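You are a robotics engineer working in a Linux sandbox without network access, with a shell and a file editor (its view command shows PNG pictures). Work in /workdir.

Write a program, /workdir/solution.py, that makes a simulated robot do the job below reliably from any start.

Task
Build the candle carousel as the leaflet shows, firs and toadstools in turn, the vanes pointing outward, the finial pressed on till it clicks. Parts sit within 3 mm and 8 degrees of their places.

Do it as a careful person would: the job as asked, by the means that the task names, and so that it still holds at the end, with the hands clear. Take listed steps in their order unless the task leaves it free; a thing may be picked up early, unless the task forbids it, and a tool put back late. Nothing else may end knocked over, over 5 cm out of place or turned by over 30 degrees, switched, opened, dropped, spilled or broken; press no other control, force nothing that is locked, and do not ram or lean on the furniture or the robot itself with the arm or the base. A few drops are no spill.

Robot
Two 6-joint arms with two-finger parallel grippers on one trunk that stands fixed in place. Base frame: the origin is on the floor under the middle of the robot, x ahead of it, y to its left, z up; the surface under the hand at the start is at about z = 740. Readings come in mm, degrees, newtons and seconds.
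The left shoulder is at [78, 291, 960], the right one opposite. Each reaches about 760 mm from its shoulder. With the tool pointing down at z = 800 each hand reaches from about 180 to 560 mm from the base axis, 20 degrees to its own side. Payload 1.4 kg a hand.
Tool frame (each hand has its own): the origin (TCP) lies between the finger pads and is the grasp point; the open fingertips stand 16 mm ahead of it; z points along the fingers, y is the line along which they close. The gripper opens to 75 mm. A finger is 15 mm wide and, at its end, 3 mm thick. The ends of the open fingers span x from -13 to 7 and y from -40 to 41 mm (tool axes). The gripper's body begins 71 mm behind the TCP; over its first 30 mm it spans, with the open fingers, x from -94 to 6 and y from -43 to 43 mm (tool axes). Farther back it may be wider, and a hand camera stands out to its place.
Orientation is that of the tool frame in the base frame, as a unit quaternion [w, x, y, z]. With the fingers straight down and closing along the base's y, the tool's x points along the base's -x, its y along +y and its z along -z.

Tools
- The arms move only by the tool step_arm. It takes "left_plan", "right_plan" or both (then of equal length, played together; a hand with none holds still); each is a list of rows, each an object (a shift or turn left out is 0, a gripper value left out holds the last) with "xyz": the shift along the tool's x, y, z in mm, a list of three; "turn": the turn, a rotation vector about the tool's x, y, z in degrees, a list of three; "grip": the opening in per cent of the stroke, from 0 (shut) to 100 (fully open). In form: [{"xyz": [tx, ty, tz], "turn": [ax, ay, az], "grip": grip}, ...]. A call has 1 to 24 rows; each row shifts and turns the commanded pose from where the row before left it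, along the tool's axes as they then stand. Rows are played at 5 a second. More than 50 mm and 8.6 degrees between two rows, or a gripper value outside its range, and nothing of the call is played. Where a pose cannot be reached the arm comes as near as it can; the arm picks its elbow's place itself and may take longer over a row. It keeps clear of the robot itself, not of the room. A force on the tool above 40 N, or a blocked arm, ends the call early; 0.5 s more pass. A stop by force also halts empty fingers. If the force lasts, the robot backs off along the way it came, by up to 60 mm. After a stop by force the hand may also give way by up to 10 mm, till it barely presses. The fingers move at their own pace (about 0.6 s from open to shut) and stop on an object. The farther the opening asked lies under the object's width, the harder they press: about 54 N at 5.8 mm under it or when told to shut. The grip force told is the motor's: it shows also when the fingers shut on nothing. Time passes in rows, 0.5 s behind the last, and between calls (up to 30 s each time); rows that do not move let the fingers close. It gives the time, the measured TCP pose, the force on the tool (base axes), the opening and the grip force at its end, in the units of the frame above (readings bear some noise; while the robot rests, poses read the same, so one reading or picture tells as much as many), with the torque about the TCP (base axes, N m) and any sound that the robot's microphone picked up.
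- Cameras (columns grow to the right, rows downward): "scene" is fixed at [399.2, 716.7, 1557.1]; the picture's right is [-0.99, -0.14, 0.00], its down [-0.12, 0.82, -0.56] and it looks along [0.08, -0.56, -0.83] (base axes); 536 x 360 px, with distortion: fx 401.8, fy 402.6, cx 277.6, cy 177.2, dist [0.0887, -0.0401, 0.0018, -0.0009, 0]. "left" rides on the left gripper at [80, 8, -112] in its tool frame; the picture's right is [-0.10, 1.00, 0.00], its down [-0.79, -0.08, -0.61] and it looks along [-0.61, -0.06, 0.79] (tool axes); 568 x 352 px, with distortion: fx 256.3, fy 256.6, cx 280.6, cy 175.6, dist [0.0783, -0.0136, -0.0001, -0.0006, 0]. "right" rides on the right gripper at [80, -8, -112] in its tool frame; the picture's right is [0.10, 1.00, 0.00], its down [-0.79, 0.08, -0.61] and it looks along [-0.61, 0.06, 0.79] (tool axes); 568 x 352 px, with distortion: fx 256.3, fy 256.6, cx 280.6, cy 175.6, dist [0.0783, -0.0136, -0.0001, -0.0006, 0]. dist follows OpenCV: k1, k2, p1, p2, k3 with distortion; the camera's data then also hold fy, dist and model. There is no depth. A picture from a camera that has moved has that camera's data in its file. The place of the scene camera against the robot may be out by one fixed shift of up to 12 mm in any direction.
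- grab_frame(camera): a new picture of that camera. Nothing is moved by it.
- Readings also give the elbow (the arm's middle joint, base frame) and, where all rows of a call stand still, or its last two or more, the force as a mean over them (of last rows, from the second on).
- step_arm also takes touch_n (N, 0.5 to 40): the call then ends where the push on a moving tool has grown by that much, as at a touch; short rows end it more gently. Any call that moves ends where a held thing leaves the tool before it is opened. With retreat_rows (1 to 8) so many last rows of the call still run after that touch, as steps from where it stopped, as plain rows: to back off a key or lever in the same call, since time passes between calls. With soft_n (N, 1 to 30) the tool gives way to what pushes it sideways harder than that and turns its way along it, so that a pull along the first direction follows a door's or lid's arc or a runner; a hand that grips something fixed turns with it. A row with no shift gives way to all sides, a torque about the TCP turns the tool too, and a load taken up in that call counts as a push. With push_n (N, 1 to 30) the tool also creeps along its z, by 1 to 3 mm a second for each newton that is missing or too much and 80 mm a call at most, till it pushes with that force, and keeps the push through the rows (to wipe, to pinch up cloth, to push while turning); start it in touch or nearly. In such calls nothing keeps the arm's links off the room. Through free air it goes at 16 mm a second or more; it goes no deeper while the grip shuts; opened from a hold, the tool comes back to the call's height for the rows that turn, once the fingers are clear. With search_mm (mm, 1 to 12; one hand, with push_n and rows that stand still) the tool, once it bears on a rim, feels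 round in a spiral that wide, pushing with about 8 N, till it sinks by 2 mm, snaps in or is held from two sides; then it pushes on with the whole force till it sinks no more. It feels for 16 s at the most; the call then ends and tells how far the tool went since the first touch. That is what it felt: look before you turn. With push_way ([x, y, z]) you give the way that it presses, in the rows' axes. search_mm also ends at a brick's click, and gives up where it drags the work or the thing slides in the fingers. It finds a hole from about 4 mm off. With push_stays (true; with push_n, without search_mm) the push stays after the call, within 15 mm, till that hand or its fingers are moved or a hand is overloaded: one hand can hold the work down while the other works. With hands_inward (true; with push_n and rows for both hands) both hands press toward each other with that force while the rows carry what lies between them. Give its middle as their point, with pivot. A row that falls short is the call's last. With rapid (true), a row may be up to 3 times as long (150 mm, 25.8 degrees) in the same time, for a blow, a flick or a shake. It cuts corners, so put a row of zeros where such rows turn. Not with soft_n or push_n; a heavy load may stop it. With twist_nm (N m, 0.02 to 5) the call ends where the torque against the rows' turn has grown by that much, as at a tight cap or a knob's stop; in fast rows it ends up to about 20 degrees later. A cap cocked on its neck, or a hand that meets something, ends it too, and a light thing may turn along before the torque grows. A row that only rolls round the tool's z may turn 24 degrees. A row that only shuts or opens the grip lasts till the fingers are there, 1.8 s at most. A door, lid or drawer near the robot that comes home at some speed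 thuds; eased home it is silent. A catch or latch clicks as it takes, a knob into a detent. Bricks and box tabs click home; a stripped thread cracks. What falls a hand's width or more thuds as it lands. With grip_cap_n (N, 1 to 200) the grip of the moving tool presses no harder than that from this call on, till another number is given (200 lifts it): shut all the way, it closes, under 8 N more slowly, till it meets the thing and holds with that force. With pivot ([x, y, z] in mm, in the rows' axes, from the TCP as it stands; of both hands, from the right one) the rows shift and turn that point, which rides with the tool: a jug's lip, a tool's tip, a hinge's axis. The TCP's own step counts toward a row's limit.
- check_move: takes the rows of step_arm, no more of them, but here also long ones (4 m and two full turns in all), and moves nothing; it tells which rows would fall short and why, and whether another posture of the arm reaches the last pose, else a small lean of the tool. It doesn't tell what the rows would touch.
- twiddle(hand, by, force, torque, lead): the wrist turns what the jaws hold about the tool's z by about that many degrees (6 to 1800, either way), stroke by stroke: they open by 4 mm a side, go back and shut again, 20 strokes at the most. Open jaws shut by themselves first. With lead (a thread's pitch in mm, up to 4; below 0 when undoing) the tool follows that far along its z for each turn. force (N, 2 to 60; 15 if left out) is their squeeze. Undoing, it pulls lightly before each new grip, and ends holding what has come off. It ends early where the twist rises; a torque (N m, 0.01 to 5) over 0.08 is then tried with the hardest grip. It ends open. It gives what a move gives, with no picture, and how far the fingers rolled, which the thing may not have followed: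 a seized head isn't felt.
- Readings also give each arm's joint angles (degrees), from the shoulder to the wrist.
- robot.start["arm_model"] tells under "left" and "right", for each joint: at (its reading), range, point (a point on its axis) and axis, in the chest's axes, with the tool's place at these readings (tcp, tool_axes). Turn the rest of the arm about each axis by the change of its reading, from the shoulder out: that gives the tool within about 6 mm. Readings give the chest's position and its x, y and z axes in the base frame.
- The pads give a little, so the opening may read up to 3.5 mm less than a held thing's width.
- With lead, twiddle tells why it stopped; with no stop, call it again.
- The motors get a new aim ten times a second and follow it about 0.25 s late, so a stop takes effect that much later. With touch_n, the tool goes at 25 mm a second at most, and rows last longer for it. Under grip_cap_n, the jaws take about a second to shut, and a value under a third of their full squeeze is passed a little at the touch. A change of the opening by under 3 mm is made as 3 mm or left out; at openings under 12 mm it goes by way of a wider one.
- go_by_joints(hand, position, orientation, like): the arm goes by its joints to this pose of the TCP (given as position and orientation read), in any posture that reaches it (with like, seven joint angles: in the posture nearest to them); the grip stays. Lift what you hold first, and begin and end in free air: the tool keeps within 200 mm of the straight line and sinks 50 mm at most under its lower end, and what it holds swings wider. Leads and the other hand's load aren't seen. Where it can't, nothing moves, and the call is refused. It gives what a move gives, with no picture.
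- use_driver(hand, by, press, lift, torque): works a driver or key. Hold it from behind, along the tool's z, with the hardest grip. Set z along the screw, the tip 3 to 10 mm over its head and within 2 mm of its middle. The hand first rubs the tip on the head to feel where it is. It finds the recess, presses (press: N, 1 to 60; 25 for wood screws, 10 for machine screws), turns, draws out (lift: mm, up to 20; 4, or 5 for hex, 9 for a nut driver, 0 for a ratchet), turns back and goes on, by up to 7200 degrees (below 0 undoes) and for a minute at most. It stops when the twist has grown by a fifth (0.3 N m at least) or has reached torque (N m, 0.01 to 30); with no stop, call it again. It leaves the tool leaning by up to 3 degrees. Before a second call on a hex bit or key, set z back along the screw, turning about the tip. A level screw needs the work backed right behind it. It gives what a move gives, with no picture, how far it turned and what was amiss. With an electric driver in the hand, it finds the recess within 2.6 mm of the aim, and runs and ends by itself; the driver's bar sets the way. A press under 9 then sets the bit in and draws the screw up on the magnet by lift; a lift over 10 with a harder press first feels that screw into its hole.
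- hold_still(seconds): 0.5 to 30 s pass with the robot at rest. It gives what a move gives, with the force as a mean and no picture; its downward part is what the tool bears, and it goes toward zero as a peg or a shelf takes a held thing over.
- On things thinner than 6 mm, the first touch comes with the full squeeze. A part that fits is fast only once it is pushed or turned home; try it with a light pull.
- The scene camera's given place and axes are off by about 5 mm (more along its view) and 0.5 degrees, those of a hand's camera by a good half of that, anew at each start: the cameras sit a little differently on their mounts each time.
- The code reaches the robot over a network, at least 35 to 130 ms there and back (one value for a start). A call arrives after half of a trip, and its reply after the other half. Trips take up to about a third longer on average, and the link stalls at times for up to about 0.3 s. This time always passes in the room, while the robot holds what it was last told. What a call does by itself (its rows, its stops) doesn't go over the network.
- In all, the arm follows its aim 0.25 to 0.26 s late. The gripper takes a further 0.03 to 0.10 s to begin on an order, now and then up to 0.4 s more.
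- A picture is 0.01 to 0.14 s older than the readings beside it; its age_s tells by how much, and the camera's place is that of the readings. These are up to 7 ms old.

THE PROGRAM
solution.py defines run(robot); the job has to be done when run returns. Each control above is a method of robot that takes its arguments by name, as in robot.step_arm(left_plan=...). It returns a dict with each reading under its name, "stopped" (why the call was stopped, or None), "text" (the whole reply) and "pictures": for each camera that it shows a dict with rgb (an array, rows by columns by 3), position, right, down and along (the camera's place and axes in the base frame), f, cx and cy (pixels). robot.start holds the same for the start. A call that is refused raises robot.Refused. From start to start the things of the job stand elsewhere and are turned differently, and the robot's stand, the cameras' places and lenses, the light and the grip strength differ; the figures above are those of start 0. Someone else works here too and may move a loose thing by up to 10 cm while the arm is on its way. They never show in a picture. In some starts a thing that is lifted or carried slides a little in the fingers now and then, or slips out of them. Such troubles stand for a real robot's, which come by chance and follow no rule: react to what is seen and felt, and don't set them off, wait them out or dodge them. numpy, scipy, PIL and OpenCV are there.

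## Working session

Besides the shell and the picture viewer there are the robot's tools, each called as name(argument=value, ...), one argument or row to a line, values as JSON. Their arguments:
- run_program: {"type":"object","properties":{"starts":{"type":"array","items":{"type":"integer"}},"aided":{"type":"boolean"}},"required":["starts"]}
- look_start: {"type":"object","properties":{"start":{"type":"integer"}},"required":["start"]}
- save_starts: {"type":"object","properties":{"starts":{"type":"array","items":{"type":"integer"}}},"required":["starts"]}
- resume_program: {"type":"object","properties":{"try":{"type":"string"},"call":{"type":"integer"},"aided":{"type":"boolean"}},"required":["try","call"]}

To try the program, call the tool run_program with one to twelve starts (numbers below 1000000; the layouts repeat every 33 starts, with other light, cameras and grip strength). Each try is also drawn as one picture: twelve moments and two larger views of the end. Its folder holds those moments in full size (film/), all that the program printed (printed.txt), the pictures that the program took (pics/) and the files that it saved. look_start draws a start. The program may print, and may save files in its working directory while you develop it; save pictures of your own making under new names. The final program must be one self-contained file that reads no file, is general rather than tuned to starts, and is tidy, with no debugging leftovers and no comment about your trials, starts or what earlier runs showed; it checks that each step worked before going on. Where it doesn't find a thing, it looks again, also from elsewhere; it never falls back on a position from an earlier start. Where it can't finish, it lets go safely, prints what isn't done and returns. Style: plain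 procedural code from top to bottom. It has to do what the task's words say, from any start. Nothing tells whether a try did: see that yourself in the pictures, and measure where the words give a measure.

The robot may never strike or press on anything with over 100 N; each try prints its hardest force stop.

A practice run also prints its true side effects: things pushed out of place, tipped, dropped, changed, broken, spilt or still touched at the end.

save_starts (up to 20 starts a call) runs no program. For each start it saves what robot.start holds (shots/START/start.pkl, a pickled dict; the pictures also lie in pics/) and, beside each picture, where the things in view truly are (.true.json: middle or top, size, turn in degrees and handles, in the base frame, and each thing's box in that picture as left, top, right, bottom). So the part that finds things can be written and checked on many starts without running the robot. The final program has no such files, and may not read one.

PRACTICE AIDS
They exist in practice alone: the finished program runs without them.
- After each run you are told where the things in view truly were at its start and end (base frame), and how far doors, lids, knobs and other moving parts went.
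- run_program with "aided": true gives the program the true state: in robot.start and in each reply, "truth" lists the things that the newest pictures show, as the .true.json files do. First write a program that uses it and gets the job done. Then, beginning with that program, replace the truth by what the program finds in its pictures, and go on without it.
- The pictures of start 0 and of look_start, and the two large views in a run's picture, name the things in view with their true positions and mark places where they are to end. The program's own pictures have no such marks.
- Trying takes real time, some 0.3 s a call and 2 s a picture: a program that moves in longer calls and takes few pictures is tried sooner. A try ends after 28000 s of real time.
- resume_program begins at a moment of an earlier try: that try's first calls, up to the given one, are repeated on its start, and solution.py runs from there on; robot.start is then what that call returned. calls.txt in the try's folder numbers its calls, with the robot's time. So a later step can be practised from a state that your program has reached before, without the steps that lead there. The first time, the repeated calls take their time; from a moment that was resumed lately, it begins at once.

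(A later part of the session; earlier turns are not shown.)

```bash
cd /workdir && ls && wc -l src/*.py && cat src/a_base.py src/b_models.py
```

```text
__pycache__
ba.py
ba27.pkl
build.sh
cal27.pkl
cal27.py
cams10.pkl
cams27.pkl
cams27b.pkl
ck16.pkl
crop.py
cs.py
dev.py
ds
ds.py
ex.py
exp.py
geo.json
geo0.json
kin.py
lg.py
lib.py
ll.sh
mk.py
mont.py
old
pics
runs
shots
solution.py
src
start0
sub.py
t.py
t2.py
td.py
tp.py
tr.py
tr2.py
v
vis.py
  224 src/a_base.py
  118 src/b_models.py
  184 src/c_vision.py
  107 src/d_arm.py
  191 src/e_move.py
  211 src/f_look.py
  337 src/g_find.py
  210 src/h_plan.py
 1582 total
"""Builds the candle carousel with two arms and their hand cameras.

All poses are 4 x 4 matrices in the kit's frame: its origin is on the mat under the middle of the carousel's base,
x points away from the robot and z up. Lengths are in mm and angles in degrees.
"""
import cv2
import numpy as np
from scipy.spatial import ConvexHull, cKDTree
from scipy.spatial.transform import Rotation

X, Y, UP = np.eye(3)
RANDOM = np.random.default_rng(0)


class Bag:
    """A plain record of named values."""

    def __init__(self, **values):
        vars(self).update(values)


# ---------------------------------------------------------------- poses

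def norm(v):
    return np.linalg.norm(v, axis=-1)


def unit(v):
    v = np.asarray(v, float)
    return v / np.maximum(norm(v), 1e-12)[..., None]


def angle(a, b):
    return np.degrees(np.arccos(np.clip((unit(a) * unit(b)).sum(-1), -1, 1)))


def frame(shift=(0, 0, 0), R=np.eye(3)):
    T = np.zeros(np.broadcast_shapes(np.shape(shift)[:-1], np.shape(R)[:-2]) + (4, 4))
    T[..., :3, :3], T[..., :3, 3], T[..., 3, 3] = R, shift, 1
    return T


def turn(vector):
    """The pure rotation about a rotation vector."""
    vector = np.array(vector, float)
    R = Rotation.from_rotvec(vector.reshape(-1, 3), degrees=True).as_matrix()
    return frame(R=R.reshape(vector.shape + (3,)))


def spin(degrees, axis=UP):
    return turn(np.multiply.outer(degrees, axis))


def turn_vector(T):
    return Rotation.from_matrix(T[..., :3, :3].reshape(-1, 3, 3)).as_rotvec(degrees=True).reshape(T.shape[:-2] + (3,))


def inv(T):
    R = np.swapaxes(T[..., :3, :3], -1, -2)
    return frame(-(R @ T[..., :3, 3:])[..., 0], R)


def apply(T, points):
    points = np.asarray(points, float)
    if points.ndim == 1:
        return T[..., :3, :3] @ points + T[..., :3, 3]
    return points @ np.swapaxes(T[..., :3, :3], -1, -2) + T[..., None, :3, 3]


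def nudged(T, step, pivot=(0, 0, 0)):
    """The pose shifted and turned by a six-vector in the outer axes, about one of its own points."""
    centre = apply(T, pivot)
    return frame(centre + step[..., :3]) @ turn(step[..., 3:]) @ frame(-centre) @ T


def offset(T, goal, pivot=(0, 0, 0)):
    """The six-vector that nudges a pose onto a goal."""
    return np.concatenate([apply(goal, pivot) - apply(T, pivot), turn_vector(goal @ inv(T))], -1)


def grid(*values):
    """All combinations of the values, one array for each."""
    return [a.ravel() for a in np.meshgrid(*values, indexing='ij')]


# ---------------------------------------------------------------- shapes
# A shape has convex solids, for hiding and collisions, and samples of its edges, for matching with pictures.
# An edge sample is a row: point, tangent, the normals of the faces to its left and right, their materials,
# whether it shows from the front too, and its length.

WOOD, MAT, RED, GREEN, WHITE, GOLD, DARK, ANY, PALE, BRIGHT = range(10)


def ring(radius, count, z=0, phase=0):
    a = np.radians(phase) + np.arange(count) * 2 * np.pi / count
    return np.c_[radius * np.cos(a), radius * np.sin(a), np.full(count, float(z))]


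def rectangle(length, width):
    return np.array([(-length, -width), (length, -width), (length, width), (-length, width)]) / 2


def pieces_along(length, step):
    return max(1, int(round(length / step)))


def edge(a, b, normals, materials, shows, step):
    count = pieces_along(norm(b - a), step)
    rest = np.r_[unit(b - a), np.ravel(normals), materials, shows, norm(b - a) / count]
    return np.c_[a + np.outer((np.arange(count) + 0.5) / count, b - a), np.tile(rest, (count, 1))]


def piece(edges=(), solids=()):
    return Bag(edges=np.concatenate([np.zeros((0, 16)), *edges]), solids=list(solids))


def lathe(profile, materials, step=1.5):
    """A turned body. The profile runs upward as (radius, height); materials has one entry for each band."""
    profile = np.array([(0, profile[0][1]), *profile, (0, profile[-1][1])], float)
    materials = np.broadcast_to(materials, len(profile) - 1)
    along = unit(np.diff(profile, axis=0))
    edges, solids = [], []

    def normals(band, count, phase=0):
        return ring(along[band, 1], count, -along[band, 0], phase)

    for k, ((r0, z0), (r1, z1)) in enumerate(zip(profile, profile[1:])):
        if k and r0:
            count = max(16, pieces_along(2 * np.pi * r0, step))
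            shows = along[k] @ along[k - 1] < 0.75 or materials[k] != materials[k - 1]
            rest = np.tile([materials[k], materials[k - 1], shows, 2 * np.pi * r0 / count], (count, 1))
            edges.append(np.c_[ring(r0, count, z0), ring(1, count, 0, 90), normals(k, count), normals(k - 1, count), rest])
        if z1 > z0:
            length = np.hypot(r1 - r0, z1 - z0)
            count = pieces_along(length, step)
            rest = np.c_[ring(along[k, 0], 40, along[k, 1]), normals(k, 40, -4.5), normals(k, 40, 4.5),
                         np.tile([materials[k], materials[k], 0, length / count], (40, 1))]
            for share in (np.arange(count) + 0.5) / count:
                edges.append(np.c_[ring(r0 + share * (r1 - r0), 40, z0 + share * (z1 - z0)), rest])
            sides = 12 if max(r0, r1) < 20 else 24
            solids.append(np.r_[ring(r0, sides, z0), ring(r1, sides, z1)])
    return piece(edges, solids)


def prism(outline, z0, z1, top=WOOD, side=WOOD, step=2.0):
    """An upright prism over a convex outline that runs anticlockwise."""
    low, high = (np.c_[np.asarray(outline)[:, :2], np.full(len(outline), z)] for z in (z0, z1))
    out = np.cross(unit(low - np.roll(low, 1, 0)), UP)
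    edges = []
    for k in range(len(low)):
        edges += [edge(high[k - 1], high[k], (UP, out[k]), (top, side), 1, step),
                  edge(low[k - 1], low[k], (out[k], -UP), (side, top), 1, step),
                  edge(low[k - 1], high[k - 1], (out[k - 1], out[k]), (side, side), out[k - 1] @ out[k] < 0.6, step)]
    return piece(edges, [np.r_[low, high]])


def loft(sections, material, step=1.5):
    """A body through convex cross-sections that run anticlockwise as seen from the last one."""
    here = np.array(sections, float)
    ahead = np.roll(here, -1, 1)
    sides = unit(np.cross(ahead[1:] - here[:-1], here[1:] - ahead[:-1]))
    end = np.broadcast_to(unit(np.cross(here[0, 1] - here[0, 0], here[0, 2] - here[0, 1])), sides[:1].shape)
    faces = np.concatenate([-end, sides, end])
    edges = []
    for i, k in np.ndindex(here.shape[:2]):
        edges.append(edge(here[i, k], ahead[i, k], (faces[i + 1, k], faces[i, k]), (material, material), 0, step))
        if i:
            edges.append(edge(here[i - 1, k], here[i, k], (faces[i, k - 1], faces[i, k]), (material, material), 0, step))
    return piece(edges, [np.r_[a, b] for a, b in zip(here, here[1:])])


def patch(outline, z, inside, outside, facing=1):
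    """A hole or a print in a level face that looks up (1) or down (-1)."""
    corners = np.c_[np.asarray(outline)[::facing, :2], np.full(len(outline), z)]
    return piece([edge(corners[k - 1], corners[k], [facing * UP] * 2, (inside, outside), 1, 1.2)
                  for k in range(len(corners))])


def hole(diameter, z, outside=WOOD, facing=1):
    return patch(ring(diameter / 2 / np.cos(np.pi / 16), 16), z, DARK, outside, facing)


def placed(body, T):
    edges = body.edges.copy()
    edges[:, :3] = apply(T, edges[:, :3])
    edges[:, 3:12] = (edges[:, 3:12].reshape(-1, 3, 3) @ T[:3, :3].T).reshape(-1, 9)
    return Bag(edges=edges, solids=[apply(T, solid) for solid in body.solids])


def at(x, y, z=0):
    return frame((x, y, z))


def block(xs, ys, zs):
    return np.transpose(grid(xs, ys, zs)).astype(float)


def skin(solids, step=2.5):
    """Points about so far apart on the surface of solids."""
    faces = np.concatenate([solid[ConvexHull(solid).simplices] for solid in solids])
    area = norm(np.cross(faces[:, 1] - faces[:, 0], faces[:, 2] - faces[:, 0])) / 2
    faces = np.repeat(faces, np.ceil(4 * area / step ** 2).astype(int), axis=0)
    points = np.r_[np.concatenate(solids), np.einsum('nk,nkj->nj', RANDOM.dirichlet([1, 1, 1], len(faces)), faces)]
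    return points[np.unique(np.round(points / step), axis=0, return_index=True)[1]]


def shape(*pieces, flat=()):
    """Joins pieces into one shape; those under flat add their edges only."""
    solids = [solid for p in pieces for solid in p.solids]
    hulls = [np.unique(ConvexHull(solid).equations.round(4), axis=0) for solid in solids]
    most = max(map(len, hulls))
    middles = np.array([(solid.min(0) + solid.max(0)) / 2 for solid in solids])
    corners = np.concatenate(solids)
    centre = (corners.min(0) + corners.max(0)) / 2
    return Bag(edges=np.concatenate([p.edges for p in (*pieces, *flat)]), solids=solids, skin=skin(solids),
               planes=np.array([hull[np.arange(most) % len(hull)] for hull in hulls]), middles=middles,
               radii=np.array([norm(solid - middle).max() for solid, middle in zip(solids, middles)]),
               corners=corners[ConvexHull(corners).vertices], middle=centre, radius=norm(corners - centre).max())


def gap_to(body, points):
    """About how far the nearest of the points is outside a shape."""
    points = points[norm(points - body.middle) < body.radius + 10]
    return (body.planes[..., :3] @ points.T + body.planes[..., 3:]).max(1).min(initial=10)


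# ---------------------------------------------------------------- the kit, its parts and the grippers

TABLE_Z = -9.0
MAT_X, MAT_Y = (-213.3, 115.6), (-399.6, 399.6)
BASE_TOP = 17.7
CUPS = ring(76.15, 4, 0, 45)
PILLAR_HOLES = [at(0, -68), at(0, 68)]
FIGURE_RACK = [at(-63.3, y) for y in (184, 238, 292, 346)]
VANE_BLOCKS = [at(x, y) for x in (-63.3, 2.7, 68.7) for y in (-165.2, -285.2)]
CANDLE_RACK = [at(-163.3, y) for y in (-75, -25, 25, 75)]
PILLAR_RACK = [at(36.7, y, 1) for y in (297, 353)]
SPINDLE_BLOCK = at(36.7, 200)


def kit_shape():
    cup = [lathe([(10.35, BASE_TOP), (10.35, 29.7)], GOLD), hole(13.9, 29.7, GOLD)]
    vane_block = [prism(rectangle(20, 20), 0, 14), patch(rectangle(6.1, 6.1), 14, DARK, WOOD)]
    return shape(
        prism(ring(95.3 / np.cos(np.pi / 8), 8, 0, 22.5), 0, BASE_TOP, WOOD, ANY),
        lathe([(7.8, BASE_TOP), (7.8, 29.6)], GOLD), hole(5.4, 29.6, GOLD),
        *[placed(p, frame(place)) for p in cup for place in CUPS],
        *[placed(hole(7.6, BASE_TOP), T) for T in PILLAR_HOLES],
        *[placed(prism(rectangle(10, 50), 0, 5), spin(a) @ at(101, 0)) for a in (0, 90, 180, 270)],
        placed(prism(rectangle(24.2, 210), 0, 10), at(-63.3, 265)), *[placed(hole(6.1, 10), T) for T in FIGURE_RACK],
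        placed(prism(rectangle(40, 40), 0, 20), SPINDLE_BLOCK), placed(hole(6.3, 20), SPINDLE_BLOCK),
        placed(prism(rectangle(28, 200), 0, 10), at(-163.3, 0)), placed(lathe([(2.5, 0), (2.5, 12)], WOOD), at(-153.3, -190)),
        placed(prism(rectangle(26.2, 90), 0, 14), at(36.7, 325)),
        *[placed(p, T) for p in vane_block for T in VANE_BLOCKS],
        flat=[prism(block(MAT_X, MAT_Y, 0)[[0, 2, 3, 1]], TABLE_Z, 0, MAT, ANY, step=4)])


def turntable_shape():
    profile = [(1.3, 0), (2.87, 2), (2.87, 26), (48, 26), (48, 33.8), (8.8, 33.8), (6.9, 40),
               (6.9, 80.2), (4.4, 85), (2.87, 85), (2.87, 148), (1.3, 150)]
    return shape(lathe(profile, [GOLD] * 3 + [RED, RED, WHITE] + [WOOD] * 4 + [GOLD] * 3),
                 *[placed(hole(5.6, 33.8, WHITE), frame(place)) for place in ring(33, 4)])


def fir_shape():
    profile = [(2, 0), (2.66, 1), (2.66, 7.5), (5.8, 7.5), (5.8, 18.1), (12.2, 18.1), (6.9, 30.2), (10.2, 30.2),
               (5, 41.2), (7.7, 41.2), (0.4, 54.4)]
    return shape(lathe(profile, [ANY] * 5 + [GREEN] * 7))


def toadstool_shape():
    profile = [(2, 0), (2.66, 1), (2.66, 7.4), (7, 7.4), (6.9, 27.5), (12.4, 27.5), (12.4, 30.2), (11.4, 32),
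               (9.3, 36), (5.3, 38.8), (0.5, 40)]
    return shape(lathe(profile, [ANY] * 3 + [WHITE] * 2 + [RED] * 7))


def pillar_shape():
    return shape(lathe([(2.5, 0), (3.4, 1), (3.4, 13), (8.5, 13), (8.5, 24.6), (5.6, 31), (7.3, 45), (7.55, 60),
                        (7.3, 77), (5.5, 92), (7.95, 98.2), (7.95, 107.7), (2.88, 107.7), (2.88, 118.8),
                        (2.2, 119.8)], WOOD))


def candle_shape():
    return shape(lathe([(5.9, 0), (6.9, 1.5), (6.9, 56), (1.1, 64)], RED))


def beam_shape():
    half = np.array([(78, -9), (81, -6), (81, 6), (78, 9)])
    holes = [placed(hole(diameter, z, RED, facing), at(x, 0))
             for x, diameter in ((-68, 6.25), (0, 7.2), (68, 6.25)) for z, facing in ((9, 1), (0, -1))]
    return shape(prism(np.r_[half, -half], 0, 9, RED, RED), *holes)


def hub_shape():
    profile = [(7, 0), (7, 12), (37, 12), (37, 24), (7, 24), (5, 40), (2.6, 40), (2.6, 47), (1.9, 48)]
    socket = patch(rectangle(6.16, 6.16), 24, DARK, WOOD)
    return shape(lathe(profile, [WOOD, WOOD, RED, RED] + [WOOD] * 6),
                 *[placed(socket, spin(a) @ at(28, 0)) for a in range(0, 360, 60)])


BLADE = at(0, 0, 20) @ spin(25, X)


def vane_shape():
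    half = np.array([(5.8, -4.3), (24.2, -11.1), (66, -18.1), (73.1, -11.1)])
    blade = prism(np.r_[half, [(75.1, 0)], half[::-1] * (1, -1)], -1, 1, WOOD, ANY)
    star = ring(8.6, 10, 0, 90) * np.tile([1, 0.42], 5)[:, None] + 56 * X
    return shape(prism(rectangle(5.5, 5.5), 0, 13.4, step=1), prism(rectangle(11.6, 11.6), 13.4, 27, step=1),
                 *[placed(p, BLADE) for p in (blade, patch(star, 1, RED, WOOD), patch(star, -1, RED, WOOD, -1))])


BALL = 10.7


def finial_shape():
    a = np.radians(np.arange(-76, 85, 10))
    return shape(lathe(np.c_[11 * np.cos(a), BALL + 11 * np.sin(a)], GOLD), hole(5.2, 0, GOLD, -1))


def finger_shape(side):
    """One finger in the tool's frame with the gripper shut."""
    sections = [[(far, side * inner, z), (7.8, side * inner, z), (7.8, side * outer, z),
                 (far, side * (inner + 2.5), z)][::side]
                for z, far, inner, outer in ((-55.5, -78.8, 1.9, 24.3), (-36, -51.3, 2.7, 16.5),
                                             (-12.9, -29.4, 0.7, 6.8), (13.6, -4.6, -0.45, 2.15))]
    return shape(loft(sections, DARK), piece(solids=[block((-97, 8), (0, side * 28), (-72, -55))]))


def palm_shape():
    """The gripper's body, the wrist and the camera on its stalk, in the tool's frame."""
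    wrist = np.r_[ring(36, 8, -200), ring(36, 8, -100)] - 44 * X
    return shape(piece(solids=[block((-97, 8), (-52, 52), (-101, -65)), wrist, block((-20, 80), (-16, 16), (-136, -116)),
                               block((72, 104), (-24, 24), (-138, -106))]))


KIT = kit_shape()
SHAPES = dict(turntable=turntable_shape(), fir=fir_shape(), toadstool=toadstool_shape(), pillar=pillar_shape(),
              candle=candle_shape(), beam=beam_shape(), hub=hub_shape(), vane=vane_shape(), finial=finial_shape())
COUNTS = dict(turntable=1, fir=2, toadstool=2, pillar=2, candle=4, beam=1, hub=1, vane=6, finial=1)
FINGERS = {side: finger_shape(side) for side in (-1, 1)}
PALM = palm_shape()
STAND = shape(piece(solids=[block((-90, 163), (-420, 420), (800, 858))]))
```

```bash
cd /workdir && cat src/c_vision.py src/d_arm.py
```

```text
# ---------------------------------------------------------------- matching shapes with pictures
# A node is a pose relative to its parent (or to the kit), with or without a shape.

def node(T, parent=None, shape=None, **more):
    return Bag(T=np.array(T, float), parent=parent, shape=shape, **more)


def world(n):
    return n.T if n.parent is None else world(n.parent) @ n.T


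def set_world(n, T):
    n.T = T if n.parent is None else inv(world(n.parent)) @ T


def lineage(n):
    return [] if n is None else [id(n)] + lineage(n.parent)


def project(view, points):
    """Pixels of points that are given in the camera's frame."""
    xy = np.clip(points[..., :2] / np.maximum(points[..., 2:], 1), -1.6, 1.6)
    x, y = xy[..., 0], xy[..., 1]
    k1, k2, p1, p2 = view.distortion[:4]
    r = np.minimum(x * x + y * y, 2.6)
    gain = 1 + k1 * r + k2 * r * r
    return np.stack([x * gain + 2 * p1 * x * y + p2 * (r + 2 * x * x),
                     y * gain + p1 * (r + 2 * y * y) + 2 * p2 * x * y], -1) * view.focal + view.centre


def pixels(view, points):
    return project(view, apply(inv(world(view.camera)), points))


def in_picture(view, uv, margin=4):
    return ((uv > margin) & (uv < view.size - 1 - margin)).all(-1)


def rays(view, uv):
    matrix = np.r_[np.c_[np.diag(view.focal), view.centre], [UP]]
    xy = cv2.undistortPoints(np.array(uv, float).reshape(-1, 1, 2), matrix, view.distortion)[:, 0]
    return unit(np.c_[xy, np.ones(len(xy))]) @ world(view.camera)[:3, :3].T


def eye(view):
    return world(view.camera)[:3, 3]


def sample(image, uv):
    return cv2.remap(image, uv.astype(np.float32), None, cv2.INTER_LINEAR, borderMode=cv2.BORDER_REPLICATE)


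def hidden(origin, points, body, grow):
    """Which of the points a body, grown by so much, hides from the origin."""
    back = inv(world(body))
    origin = apply(back, origin)
    ways = apply(back, points) - origin
    lengths, ways = norm(ways), unit(ways)
    middles, radii = body.shape.middles - origin, body.shape.radii + grow
    along = ways @ middles.T
    ray, solid = np.nonzero(((middles ** 2).sum(1) - along ** 2 < radii ** 2) & (along - radii < lengths[:, None]))
    planes = body.shape.planes[solid]
    slope = np.einsum('nfj,nj->nf', planes[..., :3], ways[ray])
    meet = (grow - planes[..., :3] @ origin - planes[..., 3]) / np.where(abs(slope) < 1e-9, 1e-9, slope)
    enter, leave = np.where(slope < 0, meet, 0).max(1), np.where(slope < 0, 1e9, meet).min(1)
    result = np.zeros(len(points), bool)
    result[ray[(enter > 0) & (enter < leave) & (enter < lengths[ray] - 0.2 - 4 * max(grow, 0))]] = True
    return result


def in_sight(origin, points, bodies, own=None):
    seen = np.ones(len(points), bool)
    ways = unit(points - origin)
    for body in bodies:
        middle = apply(world(body), body.shape.middle) - origin
        near = seen & (middle @ middle - (ways @ middle) ** 2 < (body.shape.radius + 3) ** 2)
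        if near.any():
            seen[near] = ~hidden(origin, points[near], body, -0.15 if body is own else getattr(body, 'doubt', 0.3))
    return seen


def contour(view, body, scene, spacing=2.0):
    """The visible edge samples of a body in a view, about so many pixels apart."""
    edges = body.shape.edges
    to_camera = inv(world(view.camera)) @ world(body)
    to_eye = unit(inv(to_camera)[:3, 3] - edges[:, :3])
    left, right = (to_eye * edges[:, 6:9]).sum(1), (to_eye * edges[:, 9:12]).sum(1)
    index = np.nonzero(((left > 0) != (right > 0)) | ((edges[:, 14] > 0) & (left > 0.12) & (right > 0.12)))[0]
    points = apply(to_camera, edges[index, :3])
    uv = project(view, points)
    tangent = 5 * (project(view, points + 0.2 * edges[index, 3:6] @ to_camera[:3, :3].T) - uv)
    usable = (points[:, 2] > 15) & in_picture(view, uv)
    run = np.cumsum(np.minimum(norm(tangent) * edges[index, 15] * usable, spacing)) / spacing
    usable &= np.diff(np.floor(np.r_[0, run + 1e-6])) > 0
    usable[usable] = in_sight(eye(view), apply(world(body), edges[index[usable], :3]), [*view.blockers, *scene], body)
    index, tangent = index[usable], unit(tangent[usable])
    return Bag(view=view, body=body, index=index, points=edges[index, :3], uv=uv[usable],
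               normal=np.c_[-tangent[:, 1], tangent[:, 0]],
               left=np.where(left[index] > 0, edges[index, 12], ANY).astype(int),
               right=np.where(right[index] > 0, edges[index, 13], ANY).astype(int))


def nearby_edges(line, reach):
    """The likeliest picture edges across each sample of a contour: offsets in pixels, and scores from 0 to 1."""
    view, normal = line.view, line.normal[:, None]
    steps = np.arange(-reach - 2, reach + 2.01, 0.5)
    across = line.uv[:, None] + normal * steps[:, None]
    colours = sum(sample(view.image, across + k * normal[..., ::-1] * (1, -1)) for k in (-1, 0, 1)) / 3
    change = colours[:, 5:-3] - colours[:, 3:-5]
    grey = change.mean(2)
    slope = np.sqrt(grey ** 2 + 3 * ((change - grey[..., None]) ** 2).sum(2))
    before, here, after = slope[:, :-2], slope[:, 1:-1], slope[:, 2:]
    contrast = here / (0.06 * colours[:, 5:-5].mean(2) + 3)
    scores = np.where((here >= before) & (here > after), contrast ** 2 / (1 + contrast ** 2), 0)
    if view.likeness is not None:
        for material, side in ((line.left, -1), (line.right, 1)):
            u, v = np.clip(np.round(across[:, 5:-5] + side * 1.8 * normal).astype(int), 0, view.size - 1).T
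            scores = scores * (0.3 + 0.7 / 255 * view.likeness[material, v, u].T)
    offsets = steps[5:-5] + 0.25 * (before - after) / np.minimum(before - 2 * here + after, -1e-6)
    best = np.argsort(-scores, axis=1)[:, :4]
    return np.take_along_axis(offsets, best, 1), np.take_along_axis(scores, best, 1)


def spread(shift, tilt, T=np.eye(4)):
    """The covariance of a pose that is known within so many mm and degrees along the axes of T."""
    axes = np.kron(np.eye(2), T[:3, :3])
    return axes @ np.diag(np.r_[shift * np.ones(3), tilt * np.ones(3)] ** 2) @ axes.T


def loose(n, covariance, pivot=(0, 0, 0)):
    """Lets a fit move a node from where it is now."""
    return Bag(node=n, weight=np.linalg.inv(covariance), pivot=pivot, prior=n.T.copy())


def fit(pairs, unknowns, scene, widths=(4, 2, 1.2), noise=1.5):
    """Moves the loose nodes until the edges of the (view, body) pairs lie on those of the pictures.

    The widths say how many pixels off the edges may be in each round. Returns the contours, each with how well
    its samples match, and the weight matrix of the result.
    """
    slots = {id(u.node): slice(6 * k, 6 * k + 6) for k, u in enumerate(unknowns)}
    size = 6 * len(unknowns)
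    for width in widths:
        lines = [contour(view, body, scene, 2 if width < 2.5 else 3) for view, body in pairs]
        lines = [line for line in lines if len(line.uv) > 2]
        for line in lines:
            line.offsets, line.scores = nearby_edges(line, int(np.ceil(2 * width + 1)))
        for sigma in width * np.array([1, 1, 0.8, 0.65]):
            weight, pull = np.zeros((size, size)), np.zeros(size)
            pivots = {id(u.node): apply(world(u.node), u.pivot) for u in unknowns}
            for u in unknowns:
                slot = slots[id(u.node)]
                weight[slot, slot] = u.weight
                pull[slot] = u.weight @ offset(world(u.node), world(node(u.prior, u.node.parent)), u.pivot)
            for line in lines:
                camera, places = world(line.view.camera), apply(world(line.body), line.points)
                seen = apply(inv(camera), places)
                misses = line.offsets - ((project(line.view, seen) - line.uv) * line.normal).sum(1)[:, None]
                odds = line.scores * np.exp(-0.5 * (misses / sigma) ** 2)
                line.match = odds.max(1)
                odds /= odds.sum(1, keepdims=True) + 0.15
                line.trust = odds.sum(1) / (noise * max(1, 0.7 * sigma)) ** 2
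                line.miss = (odds * misses).sum(1) / (odds.sum(1) + 1e-9)
                gain = line.normal * line.view.focal / seen[:, 2:]
                line.way = np.c_[gain, -(gain * seen[:, :2]).sum(1) / seen[:, 2]] @ camera[:3, :3].T
                line.slopes = np.zeros((len(places), size))
                moving = lineage(line.body)
                for key in (set(moving) ^ set(lineage(line.view.camera))) & set(slots):
                    slope = np.c_[line.way, np.radians(np.cross(places - pivots[key], line.way))]
                    line.slopes[:, slots[key]] = slope if key in moving else -slope
                weight += line.slopes.T * line.trust @ line.slopes
                pull += line.slopes.T * line.trust @ line.miss
            step = np.linalg.solve(weight, pull) if size else pull
            for u in sorted(unknowns, key=lambda u: -len(lineage(u.node))):
                set_world(u.node, nudged(world(u.node), step[slots[id(u.node)]], u.pivot))
    return lines, weight


def agreement(lines, body=None):
    """How well the contours (of one body) match their pictures, from 0 to 1, and how many samples say so."""
    match = np.concatenate([[]] + [line.match for line in lines if body is None or line.body is body])
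    return match.sum() / max(len(match), 1), len(match)


# ---------------------------------------------------------------- the arms
# Joints are counted from the pose with the upper arm upright and the rest pointing straight ahead.

JOINT_LIMITS = np.array([(-115, 115), (-75, 110), (-60, 79), (-83, 83), (-72, 72), (-112, 112)])
UPPER_ARM, FOREARM, WRIST_LINK = 264.0, np.array([245.0, 0, 60]), 74.0
FLANGE = at(166.3, 0, -44) @ spin(90, Y)


def links(q):
    """The frames of the shoulder, the elbow, the forearm's end, the wrist and the tool on the arm's foot."""
    shoulder = spin(q[..., 0]) @ at(20, 0) @ spin(q[..., 1], Y)
    elbow = shoulder @ at(0, 0, UPPER_ARM) @ spin(q[..., 2], Y)
    end = elbow @ frame(FOREARM) @ spin(q[..., 3], Y)
    wrist = end @ at(WRIST_LINK, 0) @ spin(q[..., 4])
    return shoulder, elbow, end, wrist, wrist @ spin(q[..., 5], X) @ FLANGE


def solve_joints(tool):
    """The joint angles for poses of the tool on the arm's foot; NaN where the arm is too short."""
    wrist = tool @ inv(FLANGE)
    x, y, z = np.moveaxis(wrist[..., :3, 3], -1, 0)
    heading = np.arctan2(y, x)
    R = spin(-np.degrees(heading)) @ wrist
    slope = np.arctan2(-R[..., 2, 0], R[..., 0, 0])
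    out, up = np.hypot(x, y) - 20 - WRIST_LINK * np.cos(slope), z + WRIST_LINK * np.sin(slope)
    length = norm(FOREARM)
    with np.errstate(invalid='ignore'):
        bend = np.arccos((out ** 2 + up ** 2 - UPPER_ARM ** 2 - length ** 2) / (2 * UPPER_ARM * length))
    lean = np.arctan2(out, up) - np.arctan2(length * np.sin(bend), UPPER_ARM + length * np.cos(bend))
    elbow = bend - np.arctan2(FOREARM[0], FOREARM[2])
    return np.degrees(np.stack([heading, lean, elbow, slope - lean - elbow, np.arcsin(np.clip(R[..., 1, 0], -1, 1)),
                                np.arctan2(-R[..., 1, 2], R[..., 1, 1])], -1))


def joint_room(q):
    """How many degrees the tightest joint has left; below zero where the pose is out of reach."""
    return np.nan_to_num(np.minimum(q - JOINT_LIMITS[:, 0], JOINT_LIMITS[:, 1] - q).min(-1), nan=-99)


def read_pose(reply, name):
    w, x, y, z = reply[name + '_orientation']
    return frame(reply[name + '_position'], Rotation.from_quat([x, y, z, w]).as_matrix())


def new_hand(start, name, side):
    """All that is known about one arm.

    q and aim are its read and its commanded joints; origin is its foot in the kit's frame; errors are the offsets
    of its joints and of that origin, learned from the sightings of the kit; fix is what the last sighting left over.
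    """
    picture = start['pictures'][name]
    axes = Rotation.from_matrix(np.transpose([picture['right'], picture['down'], picture['along']])).as_matrix()
    foot = frame(np.add(start['chest position'], (60, 300 * side, 0)))
    q = solve_joints(inv(foot) @ read_pose(start, name))
    return Bag(name=name, side=side, foot=foot, q=q, aim=q.copy(), gap=start[name + '_finger_gap'], held=None,
               mount=inv(read_pose(start, name)) @ frame(picture['position'], axes), origin=at(-480, -70, -749) @ foot,
               errors=np.zeros(12), doubt=np.diag(ERROR_SPREAD ** 2), sightings=[], fix=np.eye(4),
               shunned=[], greys=[np.array([-0.015, 0.035, -0.02])])


# ---------------------------------------------------------------- where the hands truly are

ERROR_SPREAD = np.array([3, 3, 3, 3, 3, 3, 60, 60, 15, 0.4, 0.4, 5])
UNEXPLAINED = np.diag([1.0] * 3 + [0.22] * 3) ** 2


def modelled_pose(hand, q, errors):
    return nudged(hand.origin, errors[..., 6:]) @ links(q + errors[..., :6])[-1]


def tool_pose(hand, q=None):
    return modelled_pose(hand, hand.q if q is None else q, hand.errors) @ hand.fix


def joints_for(hand, tool):
    return solve_joints(inv(nudged(hand.origin, hand.errors[6:])) @ tool @ inv(hand.fix)) - hand.errors[:6]


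def error_slopes(hand, q):
    """The modelled poses for rows of joints, and how they change with each of the arm's errors."""
    poses = modelled_pose(hand, q[:, None], hand.errors + 0.01 * np.eye(13, 12, -1))
    return poses[:, 0], np.swapaxes(offset(poses[:, :1], poses[:, 1:]), 1, 2) / 0.01


def learn_errors(hand, tool, weight):
    """Adds a sighting of the tool's true pose and fits the arm's errors to all sightings."""
    hand.sightings.append((hand.q, tool, weight @ np.linalg.inv(np.eye(6) + UNEXPLAINED @ weight)))
    q, tools, weights = map(np.array, zip(*hand.sightings))
    for _ in range(3):
        poses, slopes = error_slopes(hand, q)
        misses = offset(poses, tools)
        trust = weights / (1 + np.einsum('ni,nij,nj->n', misses, weights, misses) / 200)[:, None, None]
        hand.doubt = np.linalg.inv(np.einsum('nia,nij,njb->ab', slopes, trust, slopes) + np.diag(ERROR_SPREAD ** -2.0))
        hand.errors = hand.errors + hand.doubt @ (np.einsum('nia,nij,nj->a', slopes, trust, misses)
                                                  - hand.errors / ERROR_SPREAD ** 2)
    hand.fix = inv(modelled_pose(hand, hand.q, hand.errors)) @ tool


def other(job, hand):
    return next(h for h in job.hands if h is not hand)


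def gripper_nodes(hand, tool, doubt):
    fingers = [node(at(0, side * hand.gap / 2), tool, FINGERS[side], doubt=doubt) for side in (-1, 1)]
    return [*fingers, node(np.eye(4), tool, PALM, doubt=doubt)]
```

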